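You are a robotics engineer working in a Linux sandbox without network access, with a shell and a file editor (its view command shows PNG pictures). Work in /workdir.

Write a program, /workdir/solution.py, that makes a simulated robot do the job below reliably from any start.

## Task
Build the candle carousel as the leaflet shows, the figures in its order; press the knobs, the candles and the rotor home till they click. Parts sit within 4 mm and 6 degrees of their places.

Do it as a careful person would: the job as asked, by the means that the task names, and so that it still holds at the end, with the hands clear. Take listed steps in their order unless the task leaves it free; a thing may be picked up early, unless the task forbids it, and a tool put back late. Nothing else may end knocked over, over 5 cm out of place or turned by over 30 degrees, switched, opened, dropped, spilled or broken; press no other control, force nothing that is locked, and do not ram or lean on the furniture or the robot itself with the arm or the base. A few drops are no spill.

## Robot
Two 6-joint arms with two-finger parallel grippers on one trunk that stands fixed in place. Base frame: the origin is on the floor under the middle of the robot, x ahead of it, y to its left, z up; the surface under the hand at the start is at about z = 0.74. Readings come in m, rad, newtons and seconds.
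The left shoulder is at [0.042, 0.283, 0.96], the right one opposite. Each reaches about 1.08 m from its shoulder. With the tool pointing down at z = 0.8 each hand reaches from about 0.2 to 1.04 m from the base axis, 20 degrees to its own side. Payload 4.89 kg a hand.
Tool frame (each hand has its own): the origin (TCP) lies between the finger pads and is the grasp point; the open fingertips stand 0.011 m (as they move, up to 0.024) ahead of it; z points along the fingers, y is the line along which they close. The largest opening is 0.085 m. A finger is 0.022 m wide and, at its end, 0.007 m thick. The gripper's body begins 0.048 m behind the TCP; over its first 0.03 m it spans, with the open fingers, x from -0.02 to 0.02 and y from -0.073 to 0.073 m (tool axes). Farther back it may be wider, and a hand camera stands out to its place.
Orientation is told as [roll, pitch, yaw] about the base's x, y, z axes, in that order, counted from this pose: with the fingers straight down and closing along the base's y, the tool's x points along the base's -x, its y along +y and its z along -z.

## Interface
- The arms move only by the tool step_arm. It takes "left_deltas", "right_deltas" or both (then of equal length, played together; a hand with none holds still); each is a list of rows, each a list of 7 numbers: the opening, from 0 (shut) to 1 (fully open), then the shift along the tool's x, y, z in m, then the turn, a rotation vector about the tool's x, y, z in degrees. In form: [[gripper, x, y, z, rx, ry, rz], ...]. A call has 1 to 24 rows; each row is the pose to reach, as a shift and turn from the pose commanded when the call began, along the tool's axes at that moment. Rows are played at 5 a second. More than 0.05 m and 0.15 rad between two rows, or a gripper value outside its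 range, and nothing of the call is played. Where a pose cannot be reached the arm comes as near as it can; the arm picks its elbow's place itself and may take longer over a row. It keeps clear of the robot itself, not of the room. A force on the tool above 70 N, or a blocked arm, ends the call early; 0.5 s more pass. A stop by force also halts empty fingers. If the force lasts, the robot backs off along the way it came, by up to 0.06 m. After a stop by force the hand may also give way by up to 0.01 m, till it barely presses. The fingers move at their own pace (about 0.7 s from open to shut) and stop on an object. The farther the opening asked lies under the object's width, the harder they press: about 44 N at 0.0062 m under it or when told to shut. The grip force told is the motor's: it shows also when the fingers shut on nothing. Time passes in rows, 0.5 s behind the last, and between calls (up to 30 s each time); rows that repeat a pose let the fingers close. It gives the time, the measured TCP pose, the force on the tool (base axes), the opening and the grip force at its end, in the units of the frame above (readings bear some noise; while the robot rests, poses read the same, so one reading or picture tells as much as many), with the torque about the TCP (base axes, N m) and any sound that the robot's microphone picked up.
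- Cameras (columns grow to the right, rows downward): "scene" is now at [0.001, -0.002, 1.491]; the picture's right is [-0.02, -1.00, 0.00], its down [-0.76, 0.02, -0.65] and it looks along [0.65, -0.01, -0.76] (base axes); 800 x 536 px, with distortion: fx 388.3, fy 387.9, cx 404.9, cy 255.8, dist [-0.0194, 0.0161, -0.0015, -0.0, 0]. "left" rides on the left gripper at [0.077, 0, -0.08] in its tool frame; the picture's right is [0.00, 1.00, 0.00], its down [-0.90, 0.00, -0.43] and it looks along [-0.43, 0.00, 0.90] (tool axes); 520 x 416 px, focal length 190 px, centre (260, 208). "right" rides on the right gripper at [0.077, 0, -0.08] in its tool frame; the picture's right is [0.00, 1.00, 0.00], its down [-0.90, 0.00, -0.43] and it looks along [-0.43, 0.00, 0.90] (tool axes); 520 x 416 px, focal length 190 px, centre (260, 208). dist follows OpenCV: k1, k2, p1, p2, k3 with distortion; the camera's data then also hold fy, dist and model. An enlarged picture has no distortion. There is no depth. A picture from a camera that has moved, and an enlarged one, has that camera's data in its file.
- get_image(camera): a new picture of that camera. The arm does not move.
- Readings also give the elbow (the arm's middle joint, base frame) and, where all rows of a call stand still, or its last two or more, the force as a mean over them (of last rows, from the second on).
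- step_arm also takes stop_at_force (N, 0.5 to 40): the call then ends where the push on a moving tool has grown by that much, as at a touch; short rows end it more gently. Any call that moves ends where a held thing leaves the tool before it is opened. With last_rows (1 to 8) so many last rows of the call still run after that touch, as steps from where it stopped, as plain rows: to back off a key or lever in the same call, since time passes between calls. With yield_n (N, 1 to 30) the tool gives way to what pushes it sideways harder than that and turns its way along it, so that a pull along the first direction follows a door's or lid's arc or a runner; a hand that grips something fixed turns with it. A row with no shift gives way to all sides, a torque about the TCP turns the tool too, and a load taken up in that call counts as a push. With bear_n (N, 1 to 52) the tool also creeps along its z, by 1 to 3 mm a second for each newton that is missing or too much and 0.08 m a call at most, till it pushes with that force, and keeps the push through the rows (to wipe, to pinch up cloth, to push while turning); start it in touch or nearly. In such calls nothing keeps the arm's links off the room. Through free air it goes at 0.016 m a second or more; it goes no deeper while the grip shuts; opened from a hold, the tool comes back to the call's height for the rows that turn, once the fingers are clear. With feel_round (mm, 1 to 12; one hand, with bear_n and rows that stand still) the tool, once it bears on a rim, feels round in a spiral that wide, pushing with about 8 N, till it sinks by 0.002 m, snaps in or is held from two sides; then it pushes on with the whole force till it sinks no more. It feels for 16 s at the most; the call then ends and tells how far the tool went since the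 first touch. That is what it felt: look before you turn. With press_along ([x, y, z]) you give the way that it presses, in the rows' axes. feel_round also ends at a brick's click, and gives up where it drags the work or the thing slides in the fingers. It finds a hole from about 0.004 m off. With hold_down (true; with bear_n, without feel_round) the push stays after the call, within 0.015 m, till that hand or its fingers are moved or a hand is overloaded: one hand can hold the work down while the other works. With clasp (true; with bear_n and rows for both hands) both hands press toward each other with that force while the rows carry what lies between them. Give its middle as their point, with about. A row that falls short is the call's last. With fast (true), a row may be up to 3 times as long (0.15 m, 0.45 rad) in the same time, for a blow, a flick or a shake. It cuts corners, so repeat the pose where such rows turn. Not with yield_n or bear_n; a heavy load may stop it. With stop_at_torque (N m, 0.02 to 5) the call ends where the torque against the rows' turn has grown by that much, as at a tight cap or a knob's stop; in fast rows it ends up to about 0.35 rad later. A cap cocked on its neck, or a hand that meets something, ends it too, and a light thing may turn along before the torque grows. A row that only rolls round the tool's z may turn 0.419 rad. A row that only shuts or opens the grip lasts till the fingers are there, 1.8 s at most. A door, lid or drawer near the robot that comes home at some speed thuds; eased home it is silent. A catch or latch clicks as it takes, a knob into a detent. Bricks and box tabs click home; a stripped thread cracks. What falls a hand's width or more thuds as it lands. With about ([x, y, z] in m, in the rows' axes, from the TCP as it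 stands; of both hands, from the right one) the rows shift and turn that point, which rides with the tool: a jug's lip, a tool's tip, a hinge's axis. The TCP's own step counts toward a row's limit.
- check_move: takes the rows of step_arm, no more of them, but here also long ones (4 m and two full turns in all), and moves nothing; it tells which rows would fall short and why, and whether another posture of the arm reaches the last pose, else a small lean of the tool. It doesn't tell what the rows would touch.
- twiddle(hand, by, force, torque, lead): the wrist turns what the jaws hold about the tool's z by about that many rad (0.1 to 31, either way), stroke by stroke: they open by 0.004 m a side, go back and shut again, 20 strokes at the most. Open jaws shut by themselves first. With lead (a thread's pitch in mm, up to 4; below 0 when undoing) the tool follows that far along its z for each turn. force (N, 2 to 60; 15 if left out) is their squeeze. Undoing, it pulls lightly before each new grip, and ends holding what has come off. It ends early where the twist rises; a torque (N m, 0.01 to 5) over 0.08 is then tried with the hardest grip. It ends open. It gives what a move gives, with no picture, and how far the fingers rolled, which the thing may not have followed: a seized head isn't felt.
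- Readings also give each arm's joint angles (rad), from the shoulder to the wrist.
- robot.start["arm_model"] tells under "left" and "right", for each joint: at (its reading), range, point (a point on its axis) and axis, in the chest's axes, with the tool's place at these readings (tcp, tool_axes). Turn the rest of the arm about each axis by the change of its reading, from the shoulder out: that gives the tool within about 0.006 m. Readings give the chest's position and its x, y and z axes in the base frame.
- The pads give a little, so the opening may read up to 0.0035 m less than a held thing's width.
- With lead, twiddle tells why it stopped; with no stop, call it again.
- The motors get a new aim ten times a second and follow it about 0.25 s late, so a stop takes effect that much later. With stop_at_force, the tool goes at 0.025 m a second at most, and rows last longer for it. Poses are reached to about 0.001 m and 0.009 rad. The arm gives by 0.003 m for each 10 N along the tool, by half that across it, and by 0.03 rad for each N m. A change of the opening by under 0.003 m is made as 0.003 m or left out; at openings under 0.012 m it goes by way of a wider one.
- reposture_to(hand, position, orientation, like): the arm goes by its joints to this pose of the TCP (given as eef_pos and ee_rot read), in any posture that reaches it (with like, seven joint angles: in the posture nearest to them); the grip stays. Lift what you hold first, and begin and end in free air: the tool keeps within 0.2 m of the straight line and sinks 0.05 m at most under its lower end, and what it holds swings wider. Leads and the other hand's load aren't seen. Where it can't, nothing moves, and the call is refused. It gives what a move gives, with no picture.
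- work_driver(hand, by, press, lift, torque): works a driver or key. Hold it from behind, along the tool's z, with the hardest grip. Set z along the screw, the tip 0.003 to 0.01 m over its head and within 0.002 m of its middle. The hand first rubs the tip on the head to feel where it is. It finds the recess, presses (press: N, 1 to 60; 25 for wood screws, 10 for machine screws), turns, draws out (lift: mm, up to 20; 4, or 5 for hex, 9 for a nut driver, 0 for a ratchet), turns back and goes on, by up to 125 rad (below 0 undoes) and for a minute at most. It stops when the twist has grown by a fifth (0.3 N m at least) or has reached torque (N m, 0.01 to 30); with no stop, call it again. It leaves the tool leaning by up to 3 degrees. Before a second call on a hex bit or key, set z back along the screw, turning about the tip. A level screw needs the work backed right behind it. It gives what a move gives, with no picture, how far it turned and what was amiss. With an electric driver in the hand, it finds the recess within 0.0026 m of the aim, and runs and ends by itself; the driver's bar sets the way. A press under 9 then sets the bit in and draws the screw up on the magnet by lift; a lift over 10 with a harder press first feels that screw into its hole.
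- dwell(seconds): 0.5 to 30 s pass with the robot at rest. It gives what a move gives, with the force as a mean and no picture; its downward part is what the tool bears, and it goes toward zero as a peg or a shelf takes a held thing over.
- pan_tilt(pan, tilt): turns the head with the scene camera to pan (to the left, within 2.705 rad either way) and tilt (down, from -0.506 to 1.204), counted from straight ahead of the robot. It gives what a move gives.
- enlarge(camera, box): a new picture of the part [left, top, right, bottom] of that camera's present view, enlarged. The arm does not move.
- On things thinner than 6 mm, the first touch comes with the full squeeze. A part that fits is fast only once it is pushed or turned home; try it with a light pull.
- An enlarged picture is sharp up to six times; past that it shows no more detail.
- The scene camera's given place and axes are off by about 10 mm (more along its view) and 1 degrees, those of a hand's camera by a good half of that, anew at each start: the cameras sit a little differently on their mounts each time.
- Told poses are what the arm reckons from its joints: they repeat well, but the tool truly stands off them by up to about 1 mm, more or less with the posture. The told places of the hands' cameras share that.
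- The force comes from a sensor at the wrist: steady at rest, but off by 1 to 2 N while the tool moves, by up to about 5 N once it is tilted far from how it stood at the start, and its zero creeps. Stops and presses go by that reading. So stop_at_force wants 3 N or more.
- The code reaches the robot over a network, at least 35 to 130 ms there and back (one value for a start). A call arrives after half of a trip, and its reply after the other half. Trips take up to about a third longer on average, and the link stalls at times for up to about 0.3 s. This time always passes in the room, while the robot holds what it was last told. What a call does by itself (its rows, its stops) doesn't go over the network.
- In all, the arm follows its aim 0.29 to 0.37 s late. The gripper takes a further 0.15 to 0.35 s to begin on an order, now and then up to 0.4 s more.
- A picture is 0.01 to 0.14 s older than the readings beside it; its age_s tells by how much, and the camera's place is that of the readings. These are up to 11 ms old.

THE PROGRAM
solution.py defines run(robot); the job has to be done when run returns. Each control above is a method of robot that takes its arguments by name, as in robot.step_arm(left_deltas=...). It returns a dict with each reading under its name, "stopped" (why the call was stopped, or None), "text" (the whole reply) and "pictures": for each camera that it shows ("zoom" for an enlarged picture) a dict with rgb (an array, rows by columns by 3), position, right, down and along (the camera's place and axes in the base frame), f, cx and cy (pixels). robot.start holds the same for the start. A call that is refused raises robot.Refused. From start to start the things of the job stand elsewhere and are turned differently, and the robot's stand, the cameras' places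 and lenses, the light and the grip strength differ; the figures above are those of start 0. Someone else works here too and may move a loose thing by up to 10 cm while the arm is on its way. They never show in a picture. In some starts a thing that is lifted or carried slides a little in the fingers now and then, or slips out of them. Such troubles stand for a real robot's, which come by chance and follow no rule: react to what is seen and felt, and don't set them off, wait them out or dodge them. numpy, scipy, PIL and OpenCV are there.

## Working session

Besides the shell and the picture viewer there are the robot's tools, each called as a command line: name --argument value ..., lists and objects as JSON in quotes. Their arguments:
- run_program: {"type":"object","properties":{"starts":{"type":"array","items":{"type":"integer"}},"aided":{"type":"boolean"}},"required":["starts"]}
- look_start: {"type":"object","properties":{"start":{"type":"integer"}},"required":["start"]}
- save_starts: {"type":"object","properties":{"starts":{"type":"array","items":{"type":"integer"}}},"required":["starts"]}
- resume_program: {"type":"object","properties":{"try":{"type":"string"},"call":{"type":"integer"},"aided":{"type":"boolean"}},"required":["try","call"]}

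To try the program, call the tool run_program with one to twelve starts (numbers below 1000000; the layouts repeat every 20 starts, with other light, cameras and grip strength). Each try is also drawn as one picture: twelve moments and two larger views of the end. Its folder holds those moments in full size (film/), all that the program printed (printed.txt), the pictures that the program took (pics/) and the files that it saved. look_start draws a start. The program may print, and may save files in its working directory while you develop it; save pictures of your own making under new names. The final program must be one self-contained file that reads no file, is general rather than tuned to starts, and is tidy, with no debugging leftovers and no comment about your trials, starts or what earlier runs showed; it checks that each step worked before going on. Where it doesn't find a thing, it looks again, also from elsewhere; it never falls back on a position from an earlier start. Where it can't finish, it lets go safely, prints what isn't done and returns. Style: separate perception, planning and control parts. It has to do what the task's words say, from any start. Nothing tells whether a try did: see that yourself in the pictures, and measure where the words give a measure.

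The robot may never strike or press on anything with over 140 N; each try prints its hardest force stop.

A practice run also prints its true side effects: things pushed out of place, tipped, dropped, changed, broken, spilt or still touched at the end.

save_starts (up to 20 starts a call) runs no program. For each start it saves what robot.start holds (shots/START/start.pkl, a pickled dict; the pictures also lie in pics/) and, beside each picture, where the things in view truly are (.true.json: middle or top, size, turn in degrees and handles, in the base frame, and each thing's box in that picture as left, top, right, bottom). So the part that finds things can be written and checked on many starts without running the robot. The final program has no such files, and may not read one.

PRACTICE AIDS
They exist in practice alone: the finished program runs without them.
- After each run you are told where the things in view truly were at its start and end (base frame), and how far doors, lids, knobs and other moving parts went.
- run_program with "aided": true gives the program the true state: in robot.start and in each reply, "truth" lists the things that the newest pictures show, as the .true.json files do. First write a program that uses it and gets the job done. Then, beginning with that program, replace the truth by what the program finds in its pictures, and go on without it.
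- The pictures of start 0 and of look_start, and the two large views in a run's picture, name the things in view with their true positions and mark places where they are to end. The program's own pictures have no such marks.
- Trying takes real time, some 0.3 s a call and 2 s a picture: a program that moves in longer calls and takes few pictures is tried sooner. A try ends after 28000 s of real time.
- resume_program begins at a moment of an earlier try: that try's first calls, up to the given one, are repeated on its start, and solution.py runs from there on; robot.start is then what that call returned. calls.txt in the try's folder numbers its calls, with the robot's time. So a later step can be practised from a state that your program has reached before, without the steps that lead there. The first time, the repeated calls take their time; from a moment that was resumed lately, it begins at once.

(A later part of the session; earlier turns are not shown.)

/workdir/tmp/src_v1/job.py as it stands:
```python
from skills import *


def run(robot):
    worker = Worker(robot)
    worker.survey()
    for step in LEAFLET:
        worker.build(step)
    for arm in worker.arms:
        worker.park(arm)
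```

```bash
cd /workdir; grep "STEP\|!\|^at\|play\|sink\|plan" runs/021_start6/full.txt | cut -c1-130 | tail -32; echo; grep "STEP\|!\|^at\|play\|sink\|plan\|seated" runs/021_start9/full.txt | grep -A200 "STEP 8"| cut -c1-130
```

```text
at [ 0.1  0.  -0.   0.1  0.1 -0.1]
[91] STEP 1 spindle 
[91]  plan spindle left pick -54/30/0 place -59/30/-0 cost 0.4 
[116]   sink True F [0.  0.9 0. ] part [ 0.5 -0.4 33. ]
[117]   play 3 6 True F [-0.2  0.4  0.2] w6.0 err [-0.   0.1 -0.4] part [ 0.  -0.3 26.1]
[118]   play 7 6 False F [-0.2  0.4  1.9] w6.0 err [0.1 0.2 0. ] part [ 0.1 -0.2 23.1]
at [-0.1 -1.1  0.   0.1 -0.  90. ]
[127] STEP 6 post 
[127]  plan post right pick -39/-0/0 place -44/-0/0 cost 0.6 
[152]   sink True F [ 0.8 -0.4 -1.2] part [74.2 -0.2 28.6]
[153]   play 3 6 True F [ 0.3 -0.8 -0.8] w16.0 err [ 0.3 -0.1  0.1] part [74.3 -0.5 21.5]
[154]   play 7 6 False F [-0.2 -0.7 -0.2] w16.0 err [ 0.1  0.  -0. ] part [74.1 -0.4 18.8]
at [-0.1 -0.1  0.1 -0.2 -0.2 90.3]
[163] STEP 7 post 
[163]  plan post right pick -129/-0/0 place -134/-0/-0 cost 0.3 
[188]   sink False F [1.  1.4 7.2] part [-74.1  -0.   35.2]
[195]   sink True F [ 0.1  0.3 -1.1] part [-74.   -1.5  28. ]
[196]   play 3 6 True F [ 0.3 -0.8 -0.2] w16.0 err [ 0.1  0.1 -0.1] part [-73.7  -0.9  21.3]
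[197]   play 8 6 False F [ 0.5 -0.5 -0.5] w16.0 err [ 0.1 -0.  -0. ] part [-73.8  -0.9  21.2]
at [-0.  -0.2  1.3 -0.2  0.5 90.1]
[206] STEP 8 crossbar 
[206]  plan crossbar right pick -175/-0/0 place -179/0/-0 cost 0.4 
[233]   sink True F [ 0.2  0.  -0.8] part [  0.3  -0.6 194.8]
[238]   sink True F [ 0.3 -0.3 -1. ] part [ -0.3   0.4 166.3]
[242]   sink False F [ 0.2 -0.3  2.3] part [  1.9   0.1 162.1]
[248]   sink False F [ 0.9 -0.5  2.1] part [  2.1   1.  161.8]
[255]   sink True F [ 0.6 -0.7 -1.6] part [  1.    0.1 159.3]
[256]   play 5 6 True F [ 0.5  0.  -1.4] w24.0 err [0.3 0.  0.1] part [ -0.1   0.4 147.5]
[257]   play 7 6 False F [ 0.4 -0.2  0.1] w24.0 err [0.2 0.3 0. ] part [ -0.2   0.7 143.3]
at [ 0.5  1.2 -0.2  0.2 -0.3  0.1]
[266] STEP 9 knob 
[266]  plan knob right pick 115/-10/0 place 121/80/0 cost 0.8 

[210] STEP 8 crossbar 
[210]  plan crossbar right pick -85/15/0 place -94/15/-0 cost 0.7 
[226]   fit#49 measure_seated spindle q0.91 [ 0.3  0.  -0.   0.1 -0.   0. ]
[226]   fit#50 measure_seated post q0.79 [ 0.4 -0.2 -0.  -0.2 -0.   0. ]
[226]   fit#51 measure_seated post q0.67 [ 0.1 -0.1 -0.  -0.1 -0.  -0. ]
[233]   sink True F [ 0.9 -0.8 -1. ] part [ -0.7  -0.1 195. ]
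[238]   sink True F [ 1.  -0.8 -0.9] part [ -0.   -0.2 166.6]
[243]   sink True F [ 1.2 -0.9 -0.9] part [ -0.1  -0.3 160.2]
[244]   play 5 6 True F [ 0.6 -0.9 -1. ] w24.0 err [0.1 0.4 0.5] part [  0.2  -0.1 147.9]
[245]   play 8 6 True F [ 0.7 -0.6  3.5] w24.0 err [0.5 0.7 2.6] part [  0.5  -0.6 143. ]
[254]   fit#56 measure_seated spindle q0.88 [-0.3 -0.1 -0.  -0.8 -0.4  0. ]
[254]   fit#57 measure_seated post q0.81 [-0.1 -0.4  0.  -0.3 -0.   0. ]
[254]   fit#58 measure_seated post q0.88 [ 0.4  0.  -0.  -2.  -0.3 -0. ]
[254]   fit#59 measure_seated crossbar q0.84 [ 0.5  0.3  0.5  0.3  0.6 -0.3]
at [ 0.8 -0.1 -0.8  0.4 -0.4 -0.4]
[254] STEP 9 knob 
[254]  plan knob right pick 155/-10/0 place 11/80/-0 cost 0.8 
[272]   fit#64 measure_seated post q0.75 [ 0.4 -0.5 -0.1 -0.1  0.1 -0. ]
[281]   sink True F [0.4 4.  2.1] part [ 73.   -0.1 163.1]
[282]   play 2 6 True F [0.3 3.6 2.2] w18.1 err [ 0.5  0.4 -0.6] part [ 74.1  -1.1 156.8]
[283]   play 7 6 False F [0.  3.5 3.7] w18.1 err [ 0.1  0.1 -0. ] part [ 73.9  -0.8 155.2]
[284]   play 2  True F [0.1 3.7 6.5] w18.1 err [0.  0.1 1.4] part [ 73.9  -0.6 155. ]
[285]   play 2  True F [0.1 3.8 8.9] w18.1 err [-0.2  0.1  2.7] part [ 73.9  -0.5 154.8]
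[286]   ! heard: snap
[286]   play 2  True F [-0.1  3.7 11.1] w18.1 err [-0.5  0.1  3.2] part [ 73.9  -0.2 153.8]
[295]   fit#67 measure_seated post q0.73 [ 0.  -0.  -0.   0.1  0.4 -0. ]
[295]   fit#68 measure_seated knob q0.87 [-1.2 -0.3 -0.5  0.3  0.1 -0. ]
at [  0.1   1.1  -0.9   0.6  -0.3 -75. ]
[295] STEP 10 knob 
[295]  plan knob left pick -39/-20/0 place -19/71/-2 cost 1.4 
[314]   fit#73 measure_seated post q0.86 [-0.7 -0.7 -0.   2.  -0.1  0. ]
[321]   sink True F [-0.3  3.5  3.2] part [-75.2   1.4 163.1]
[322]   play 2 6 True F [-0.2  3.5  4.1] w18.1 err [ 0.  -0.   0.1] part [-75.1   1.5 157.4]
[323]   play 7 6 False F [0.2 3.6 4.6] w18.1 err [-0.2 -0.  -0. ] part [-75.2   1.5 154.2]
[324]   play 2  True F [0.1 3.5 7.5] w18.1 err [ 0.4 -0.2  1.4] part [-75.3   1.  154.1]
[325]   play 2  True F [-0.1  3.4  9.9] w18.1 err [ 0.3 -0.2  2.7] part [-75.4   1.1 153.9]
[326]   play 2  True F [-0.1  3.4 12.1] w18.1 err [-0.  -0.2  4.1] part [-75.4   1.3 153.9]
[327]   play 2  True F [-0.1  3.6 14.9] w17.5 err [0.2 0.1 4.9] part [-75.1   1.1 153.3]
[328]   play 2  True F [-0.2  3.6 16.2] w17.3 err [-0.1 -0.   5.4] part [-75.2   1.3 152.3]
[329]   play 2  True F [-0.3  3.6 18.5] w17.5 err [0.1 0.1 6.6] part [-75.2   1.1 152. ]
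[330]   play 2  True F [-0.3  3.5 20.7] w17.5 err [-0.1  0.3  7.7] part [-75.    1.2 151.7]
[331]   play 2  True F [ 0.2  3.7 21.8] w17.5 err [-0.3  0.4  8.8] part [-74.9   1.4 151.3]
[332]   play 2  True F [ 0.   3.6 24.3] w17.5 err [-0.2  0.1 10. ] part [-75.2   1.2 151.1]
[333]   play 2  True F [-0.1  3.7 28.2] w17.5 err [-0.3 -0.  11.3] part [-75.3   1.2 151. ]
[334]   play 2  True F [ 0.1  3.3 30. ] w17.5 err [ 0.1 -0.2 12.7] part [-75.5   0.8 150.9]
[335]   play 2  True F [ 0.   3.2 32.1] w17.5 err [-0.5  0.6 14.1] part [-74.8   1.3 150.9]
[336]   play 2  True F [ 0.4  2.9 35.6] w17.5 err [-0.7  0.2 15.5] part [-75.2   1.4 150.9]
[337]   ! heard: snap
[337]   play 2  True F [-0.2  1.8 38.3] w17.5 err [-0.3 -0.  16.4] part [-75.4   1.  150.3]
[338]   ! heard: pop
[346]   fit#76 measure_seated post q0.86 [-0.1  0.1 -0.   0.1 -0.1  0. ]
[346]   fit#77 measure_seated knob q0.95 [ 0.3 -0.3  3.3 -0.2  0.1 -0. ]
at [   0.1   -0.2    0.5   -0.5    0.3 -105.1]
[346] STEP 11 candle 
[346]  plan candle left pick -1/30/0 place -4/30/-0 cost 0.5 
[368]   sink False F [-0.1  1.9  3.2] part [52.5 62.3 30.1]
[373]   sink False F [0.3 1.5 4.8] part [52.5 63.  30.7]
[379]   sink False F [-1.1  0.7  5. ] part [53.4 62.3 30.5]
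[383]   sink False F [-0.9  1.8  3.6] part [53.4 64.8 31.2]
[390]   sink False F [0.9 1.1 5.8] part [53.3 63.2 31. ]
[396]   sink False F [-0.8  1.5  2.6] part [51.9 64.  31.2]
[403]   sink False F [-0.7  2.4  5.2] part [52.  62.3 30.4]
[410]   sink True F [-1.1  2.1  1.4] part [52.6 61.1 27.6]
[411]   play 3 6 True F [-0.5  1.5  1.7] w14.0 err [-1.1 -0.1 -0.4] part [52.8 62.  21. ]
[412]   play 7 6 False F [-0.4  1.6  2.3] w14.0 err [-1.1 -0.1  0. ] part [52.7 62.  19.5]
[413]   play 2  True F [-0.9  1.9  5.7] w14.0 err [-1.1 -0.1  1.4] part [52.6 61.9 19.4]
[414]   play 2  True F [-0.9  1.9  7.8] w14.0 err [-0.9 -0.2  2.9] part [52.5 61.6 19.5]
[415]   play 2  True F [-1.5  2.  12. ] w14.0 err [-0.9 -0.2  4.3] part [52.6 61.5 19.4]
[416]   play 2  True F [ 0.   0.8 13.8] w14.0 err [-1.1 -0.   5.7] part [52.6 61.4 19.3]
[417]   ! heard: snap
[417]   play 2  True F [-2.1  2.4 14.9] w14.0 err [-1.1 -0.   6.5] part [52.7 61.7 18.6]
[426]   fit#87 measure_seated candle q0.98 [-1.6  0.1  0.4 -0.   0.4 -0. ]
at [-0.   0.4  0.6  0.3  0.1  0.6]
[426] STEP 12 candle 
[426]  plan candle left pick -61/15/-0 place -34/15/-0 cost 0.4 
[450]   sink False F [-0.1  1.7  3.2] part [-53.1  63.2  30.5]
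[456]   sink True F [-0.7  0.8  0.9] part [-52.   62.3  28.2]
[457]   play 3 6 True F [-0.3  0.6  0.8] w13.5 err [ 0.3 -0.1  0.7] part [-52.1  62.2  22.1]
[458]   play 7 6 False F [-0.3  0.9  1.9] w13.5 err [ 0.4 -0.2 -0. ] part [-52.2  62.1  19.6]
[459]   play 2  True F [-0.8  1.2  5.4] w13.5 err [-0.3  0.   1.7] part [-52.   62.8  19.8]
[460]   play 2  True F [-0.6  1.4  7.5] w13.5 err [-0.1  0.2  3.1] part [-51.9  62.5  19.7]
[461]   play 2  True F [-0.6  1.2  9.1] w13.5 err [0.1 0.  4.6] part [-52.1  62.   19.7]
[462]   play 2  True F [ 0.3  0.3 13.1] w13.5 err [-0.1  0.3  6. ] part [-52.1  62.2  19.6]
[463]   play 2  True F [-0.1  1.9 15.1] w13.5 err [-0.1  0.   7.4] part [-52.2  62.   19.5]
[464]   ! heard: snap
[464]   play 2  True F [-2.7  2.5 17.9] w13.5 err [-0.2 -0.1  8. ] part [-52.3  62.4  18.6]
[473]   fit#97 measure_seated candle q0.96 [-0.4 -0.6 -0.   0.1  0.3 -0. ]
at [-0.2 -0.   0.2  0.2 -0.  30. ]
[473] STEP 15 rotor 
[473]  plan rotor left pick -90/-0/0 place -94/1/0 cost 0.2 
[489]   fit#104 measure_seated spindle q0.49 [-0.2  0.1 -0.  -5.6 -6.1  0. ]
```

```bash
cd /workdir && wc -l src/*.py && cat build.py mk && cat src/skills.py src/job.py
```

```text
   114 src/arm.py
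     5 src/fallen.py
    90 src/geometry.py
    35 src/job.py
    54 src/kinematics.py
    31 src/leaflet.py
   157 src/parts.py
   384 src/planner.py
   245 src/scene.py
   233 src/search.py
   171 src/shapes.py
   289 src/skills.py
   307 src/vision.py
  2115 total
"""python build.py [extra files...]: joins src/*.py (and dev files) into solution.py"""
import sys,re,os
ORDER=['geometry','shapes','parts','leaflet','vision','search','fallen','scene','kinematics','planner','arm','skills','job']
out=[]
for f in [f'src/{m}.py' for m in ORDER]+sys.argv[1:]:
    if not os.path.exists(f): continue
    t=open(f).read()
    t=re.sub(r'^from (%s) import \*\n'%'|'.join(ORDER),'',t,flags=re.M)
    out.append(t.strip('\n')+'\n')
open('solution.py','w').write('\n\n'.join(out))
print(sum(o.count('\n') for o in out),'lines')
#!/bin/bash
# ./mk [python overrides]: dev build
cd /workdir; echo "$1" > tmp/over.py; python build.py tmp/dev.py tmp/over.py && python -c "import ast;ast.parse(open('solution.py').read())"
from arm import *
# ======================================================================================
# Control, part 2: getting about and looking.
# ======================================================================================

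SURVEY_HEIGHT = 1.15
SURVEY_STOPS = ((0.47, 0.36, -20, 0), (0.76, 0.36, 5, 10), (0.80, 0.08, 30, 12), (0.62, 0.15, 75, 0), (0.50, 0.05, 15, 0))
SURVEY_BOXES = ([20, 0, 307, 230], [213, 0, 500, 230])
PARKING_PLACE = np.array([0.38, 0.62, 1.2])

# Ways to look at a spot: the hand's yaw and tilt (degrees), and where the spot is from the camera (m, tool axes).
CALIBRATION_LOOKS = ((-60, 20, (-0.03, 0, 0.2)), (0, 0, (-0.025, 0, 0.17)), (0, 35, (-0.035, 0, 0.24)),
                     (60, 10, (-0.025, 0, 0.17)), (120, 20, (-0.03, 0, 0.2)))
ALL_ROUND_LOOKS = ((0, 30, (-0.04, 0, 0.28)), (0, 0, (-0.04, 0.17, 0.25)), (0, -15, (0.05, 0, 0.27)),
                   (0, 0, (-0.04, -0.17, 0.25)))


class Lookout:
    """Moves the arms through the room, one at a time, and keeps the scene up to date."""

    def __init__(self, robot):
        self.arms = [Arm(robot, "right"), Arm(robot, "left")]
        self.scene = None

    def room(self, arm):
        opening = arm.width if arm.load else arm.opening
        return Room(self.scene.obstacles(), self.scene.floor, arm.kinematics, opening, arm.load)

    def travel(self, arm, goal):
        for other in self.arms:
            if other is not arm:
                self.park(other)
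        route = self.room(arm).route(arm.aim, goal)
        if route is None:
            raise Trouble("there is no clear route")
        arm.parked = False
        arm.move(*route)

    def park(self, arm):
        if not arm.parked:
            place = make_pose(PARKING_PLACE * (1, arm.kinematics.side, 1), tool_axes(0))
            route = self.room(arm).route(arm.aim, place) if self.scene else None
            arm.move(*(route or [at_height(arm.aim, max(SURVEY_HEIGHT, arm.aim[2, 3]))] * 3 + [place]))
            arm.parked = True

    def survey(self, shift=(0, 0, 0)):
        """Views that cover the table, from high above it."""
        views = []
        for arm, other in (self.arms[::-1], self.arms):
            self.park(other)
            if self.scene:
                self.park(arm)
            arm.opening, arm.parked, side = FULL_OPENING, False, arm.kinematics.side
            arm.move(at_height(arm.aim, max(SURVEY_HEIGHT, arm.aim[2, 3])))
            for x, y, yaw, tilt in SURVEY_STOPS:
                arm.move(make_pose(np.array([x, side * y, SURVEY_HEIGHT]) + shift, tool_axes(side * yaw * DEG, tilt * DEG)))
                views += [arm.view(box) for box in SURVEY_BOXES]
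        return views

    def look_around(self, arm, points, looks):
        """Views of some points from several sides, each from as near as there is room."""
        views, middle = [], (points.min(axis=0) + points.max(axis=0)) / 2
        arm.set_fingers(FULL_OPENING)
        room = self.room(arm)
        for yaw, tilt, sight in looks:
            axes = tool_axes(-arm.kinematics.side * yaw * DEG, tilt * DEG)
            for scale in np.arange(1, 2, 0.15):
                tool = make_pose(middle - axes @ (arm.camera.mount[:3, 3] + scale * np.array(sight)), axes)
                if room.is_roomy(tool) and room.route(arm.aim, tool):
                    self.travel(arm, tool)
                    views.append(arm.look_at(points, 5 * MM))
                    break
        return views

    def look_over(self, arm, tool, rise, *sights):
        """Goes to the lookout over a tool pose; gives it, and views of each (points, room) from both its sides."""
        lookouts = self.room(arm).lookouts(tool, rise)
        if lookouts is None:
            raise Trouble("there is no room to look")
        top, (first, second) = lookouts
        self.travel(arm, first)
        views = [arm.look_at(*sight) for sight in sights]
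        arm.move(second)
        return top, views + [arm.look_at(*sight) for sight in sights]

    def get_ready(self):
        """Finds the base and the parts, and the true mounts of both cameras."""
        views = self.survey()
        base = find_base([arm.camera for arm in self.arms], views)
        if base is None:
            raise Trouble("the base was not found")
        self.scene = Scene(base)
        self.scene.take_stock(views)
        for arm in self.arms:
            seen = recalibrate(self.look_around(arm, base.cloud, CALIBRATION_LOOKS), base)
            self.scene.move(None, seen.pose)

    def measure_build(self, steps, views):
        """Measures the base and the parts of these steps; those must be found where they were built in."""
        if self.scene.measure_base(views) is False:
            raise Trouble("the base is not where it was", self.scene.base.middle)
        for step in steps:
            if self.scene.measure_built(step, views) is False:
                raise Trouble(f"the {step.kind.name} is not where it was put", self.scene.base.middle)


# ======================================================================================
# Control, part 3: taking parts and putting them in.
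# ======================================================================================

AWKWARD = 3.0
TOUCH_FORCE, SEAT_FORCE, PRESS_FORCE = 4, 6, 52
HOVER, HOPS = 2.5 * MM, 16


def supports_of(step):
    """The steps whose parts show where this step's part has to go."""
    if step.kind is CROSSBAR:
        return [SPINDLE_STEP, *POST_STEPS]
    return [SPINDLE_STEP, TURNTABLE_STEP] if step.host is TURNTABLE_STEP else [step.host] * bool(step.host)


def tool_for(arm, pose, goal, height=0.0):
    """The tool's pose with its load this high over a pose, and turned about its axis to be most like `goal`."""
    spin = heading((inverse(pose) @ goal)[:3, 0])
    if arm.load.kind is CROSSBAR:
        spin -= wrap(spin, np.pi)
    return pose @ upright(UP * height, spin) @ inverse(arm.load.pose)


class Builder(Lookout):
    def plan(self, part, step):
        """Takes a part straight to its seat, or first to an open place if it is awkward to get at."""
        planner = TransferPlanner(self.arms, self.scene, part)
        direct = planner.to_seat(step)
        if direct and direct.cost < AWKWARD:
            return direct, True
        staging = planner.to_open_place()
        if staging and (direct is None or staging.cost < direct.cost - 1):
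            return staging, False
        if direct is None:
            raise Trouble(f"there is no way to get at the {part.kind.name}", part.middle)
        return direct, True

    def fetch(self, step):
        """Gets a part for this step into a hand, held so that it can be put in."""
        for _ in range(6):
            part = next((part for part in self.scene.loose if part.kind is step.kind), None)
            if part is None:
                raise Trouble(f"no {step.kind.name} was found", self.scene.base.middle)
            transfer, to_seat = self.plan(part, step)
            if self.take(part, transfer):
                if to_seat:
                    return transfer
                self.set_down(transfer.arm, transfer.goal)
        raise Trouble(f"the {step.kind.name} could not be taken")

    def take(self, part, transfer):
        """Looks at a part from close by and takes it; tells False if it lies too far off for this transfer."""
        scene, arm, grasp = self.scene, transfer.arm, transfer.grasp
        arm.opening = grasp.width + GRASP_PLAY
        top, views = self.look_over(arm, part.pose @ grasp.pick, LOOK_RISE, (part.cloud, 12 * MM))
        others = scene.near(part.middle, 0.2, part)
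        seen = measure_resting(part, views, others)
        if seen.quality < SEEN:
            raise Trouble(f"the {part.kind.name} is not where it was", part.middle)
        moved, part.pose = drift(part.kind, part.pose, seen.pose), seen.pose
        if moved > 4 * MM:
            return False
        pick = part.pose @ grasp.pick
        arm.move(at_height(pick, top[2, 3]))
        if not arm.feel(pick, 5 * MM, TOUCH_FORCE):
            raise Trouble("the fingers met something", part.middle)
        last_view = arm.look_at(part.cloud, 5 * MM)
        if fit(part, [last_view], table_freedom(part, MM), others=others).quality < 0.6 * seen.quality:
            raise Trouble(f"the {part.kind.name} has been moved", part.middle)
        part.pose = fit(part, [*views, last_view], table_freedom(part, MM), others=others).pose
        self.grip(arm, part, grasp)
        arm.feel(shifted(arm.aim, UP * 0.025), 5 * MM, 12)
        return True

    def grip(self, arm, part, grasp):
        arm.set_fingers(0)
        if abs(arm.width - grasp.width) > 3.5 * MM:
            arm.set_fingers(grasp.width + GRASP_PLAY)
            raise Trouble(f"the fingers missed the {part.kind.name}", part.middle)
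        self.scene.remove(part)
        pads = transform(inverse(part.pose) @ arm.pose, UP * 15 * MM)
        held = Thing(part.kind, inverse(arm.pose) @ part.pose)
        arm.load = Thing(part.kind, settled_in_hand(held, UP * np.clip(pads[2], 0, part.kind.height)))
        arm.load = measure_gripped(arm.load, arm.look_at(arm.carried.cloud, 5 * MM, through_load=True))

    def check_load(self, arm):
        """Looks whether the part has slid in the fingers, and allows for it."""
        arm.load = measure_held(arm.load, arm.look_at(arm.carried.cloud, 10 * MM, through_load=True))

    def let_go(self, arm):
        """Opens the fingers a little and draws the hand off; gives the part where it was left."""
        arm.play([at_height(arm.aim, arm.pose[2, 3])])
        part, arm.load = arm.carried, None
        arm.set_fingers(arm.width + RELEASE_PLAY)
        arm.move(shifted(arm.aim, -0.06 * arm.aim[:3, 2] if part.kind is TURNTABLE else UP * 0.03), stride=0.01)
        return part

    def set_down(self, arm, goal):
        self.travel(arm, shifted(goal @ inverse(arm.load.pose), UP * LOOK_RISE))
        self.check_load(arm)
        tool = goal @ inverse(arm.load.pose)
        arm.move(shifted(tool, UP * 0.03))
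        arm.feel(shifted(tool, UP * 4 * MM), 5 * MM, TOUCH_FORCE)
        arm.feel(shifted(tool, -UP * 3 * MM), 1 * MM, TOUCH_FORCE)
        self.scene.loose.insert(0, self.let_go(arm))

    def put_in(self, arm, step, goal):
        """Brings the held part over its seat, turned like `goal`, and lowers it home."""
        scene = self.scene
        gates, seat = gates_of(scene, step)
        top, views = self.look_over(arm, tool_for(arm, seat, goal), rise_for(step), (scene.build_cloud, 5 * MM),
                                    (transform(*gates[0])[None], 25 * MM))
        self.measure_build(supports_of(step), views)
        near = tool_for(arm, gates_of(scene, step)[0][0][0], goal, 0.015)
        arm.move(at_height(near, top[2, 3]), near, stride=0.02)
        self.check_load(arm)
        if step.host is TURNTABLE_STEP:
            scene.measure_built(step.host, [*views, arm.look_at(scene.built[step.host].cloud, 5 * MM)])
        gates, seat = gates_of(scene, step)
        arm.clicked, aside = False, np.zeros(3)
        for gate, point in gates:
            aside = self.thread(arm, step, goal, gate, point, aside)
        seat = shifted(seat, aside)
        if step.host is TURNTABLE_STEP:
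            arm.feel(tool_for(arm, seat, goal, 0.7 * MM), 1 * MM, TOUCH_FORCE)
        elif arm.feel(tool_for(arm, seat, goal, 3 * MM), 3 * MM, SEAT_FORCE):
            arm.feel(tool_for(arm, seat, goal, -4 * MM), 1 * MM, SEAT_FORCE)
        if step.clicks:
            self.press(arm)
        if (inverse(seat) @ arm.carried.pose)[2, 3] > min(0.6 * step.depth, 8) * MM:
            raise Trouble(f"the {step.kind.name} does not go down")
        scene.built[step] = self.let_go(arm)

    def thread(self, arm, step, goal, gate, point, expected):
        """Feels a point of the part past a tip or a mouth, trying aside if it catches; gives how far aside."""
        search = HoleSearch(expected)
        for _ in range(HOPS):
            aside = search.best_spot()
            above = tool_for(arm, shifted(gate, aside), goal, HOVER)
            if arm.feel(above, 3 * MM, TOUCH_FORCE):
                arm.steady(above, transform(arm.load.pose, point))
                before = self.host_height(arm, step)
                if arm.sink(-gate[:3, 2] * (HOVER + 3.5 * MM), 4) and before - self.host_height(arm, step) < 2 * MM:
                    return aside
            search.rule_out(transform(arm.carried.pose, point) - transform(gate, point))
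            arm.play([at_height(arm.aim, above[2, 3] + 0.5 * MM)])
            if step.kind is CROSSBAR:
                self.check_load(arm)
        raise Trouble(f"the {step.kind.name} does not go in")

    def host_height(self, arm, step):
        """The turntable gives way to a push too light to be felt, so its height is watched; other hosts are firm."""
        if step.host is not TURNTABLE_STEP:
            return 0.0
        turntable = self.scene.built[TURNTABLE_STEP]
        view = arm.look_at(turntable.cloud, 5 * MM)
        return peg_height(turntable, np.array(step.place) * MM, view, self.scene.near(turntable.middle, 0.15, turntable))

    def press(self, arm):
        """Pushes straight down, a little harder each time, till it clicks."""
        for _ in range(14):
            if arm.clicked or arm.force[2] > PRESS_FORCE:
                return
            arm.play(rows_along([arm.aim, shifted(arm.aim, -UP * 1.5 * MM)], 1.01 * MM))

    def check(self, arm, step):
        """Looks whether the part of this step is home."""
        scene = self.scene
        part = scene.built[step]
        _, views = self.look_over(arm, arm.aim, 0.025, (scene.build_cloud, 5 * MM), (part.cloud, 10 * MM))
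        self.measure_build([each for each in supports_of(step) if each is not BEARING_STEP], views)
        if not scene.measure_built(step, views, proud=True):
            raise Trouble(f"the {step.kind.name} is not where it was put", scene.base.middle)
        print("at", dvec(np.eye(4), inverse(scene.seat(step)) @ part.pose))
        if not scene.is_home(step):
            print("NOT HOME", step.kind.name)
        scene.settle(step)

    def build(self, step):
        transfer = self.fetch(step)
        self.put_in(transfer.arm, step, transfer.goal)
        self.check(transfer.arm, step)
from skills import *


def recover(worker, trouble):
    arm = next((arm for arm in worker.arms if not arm.parked), worker.arms[0])
    if arm.load or trouble.place is None:
        raise trouble
    arm.move(shifted(arm.aim, UP * 0.04), stride=0.01)
    arm.move(*worker.room(arm).tops(arm.aim)[:1])
    area = np.r_[trouble.place[:2], worker.scene.floor] + circle(150, 0) * MM
    views = worker.look_around(arm, area, ALL_ROUND_LOOKS) + worker.survey()
    worker.scene.measure_base(views)
    worker.scene.take_stock(views)
    if worker.scene.wanted:
        raise Trouble("missing " + " ".join(kind.name for kind in worker.scene.wanted))


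def work(worker):
    for _ in range(4):
        try:
            for step in LEAFLET:
                if step not in worker.scene.built:
                    worker.build(step)
            break
        except Trouble as trouble:
            print("Trouble", trouble)
            recover(worker, trouble)
    for arm in worker.arms:
        worker.park(arm)


def run(robot):
    worker = Builder(robot)
    worker.get_ready()
    work(worker)
```

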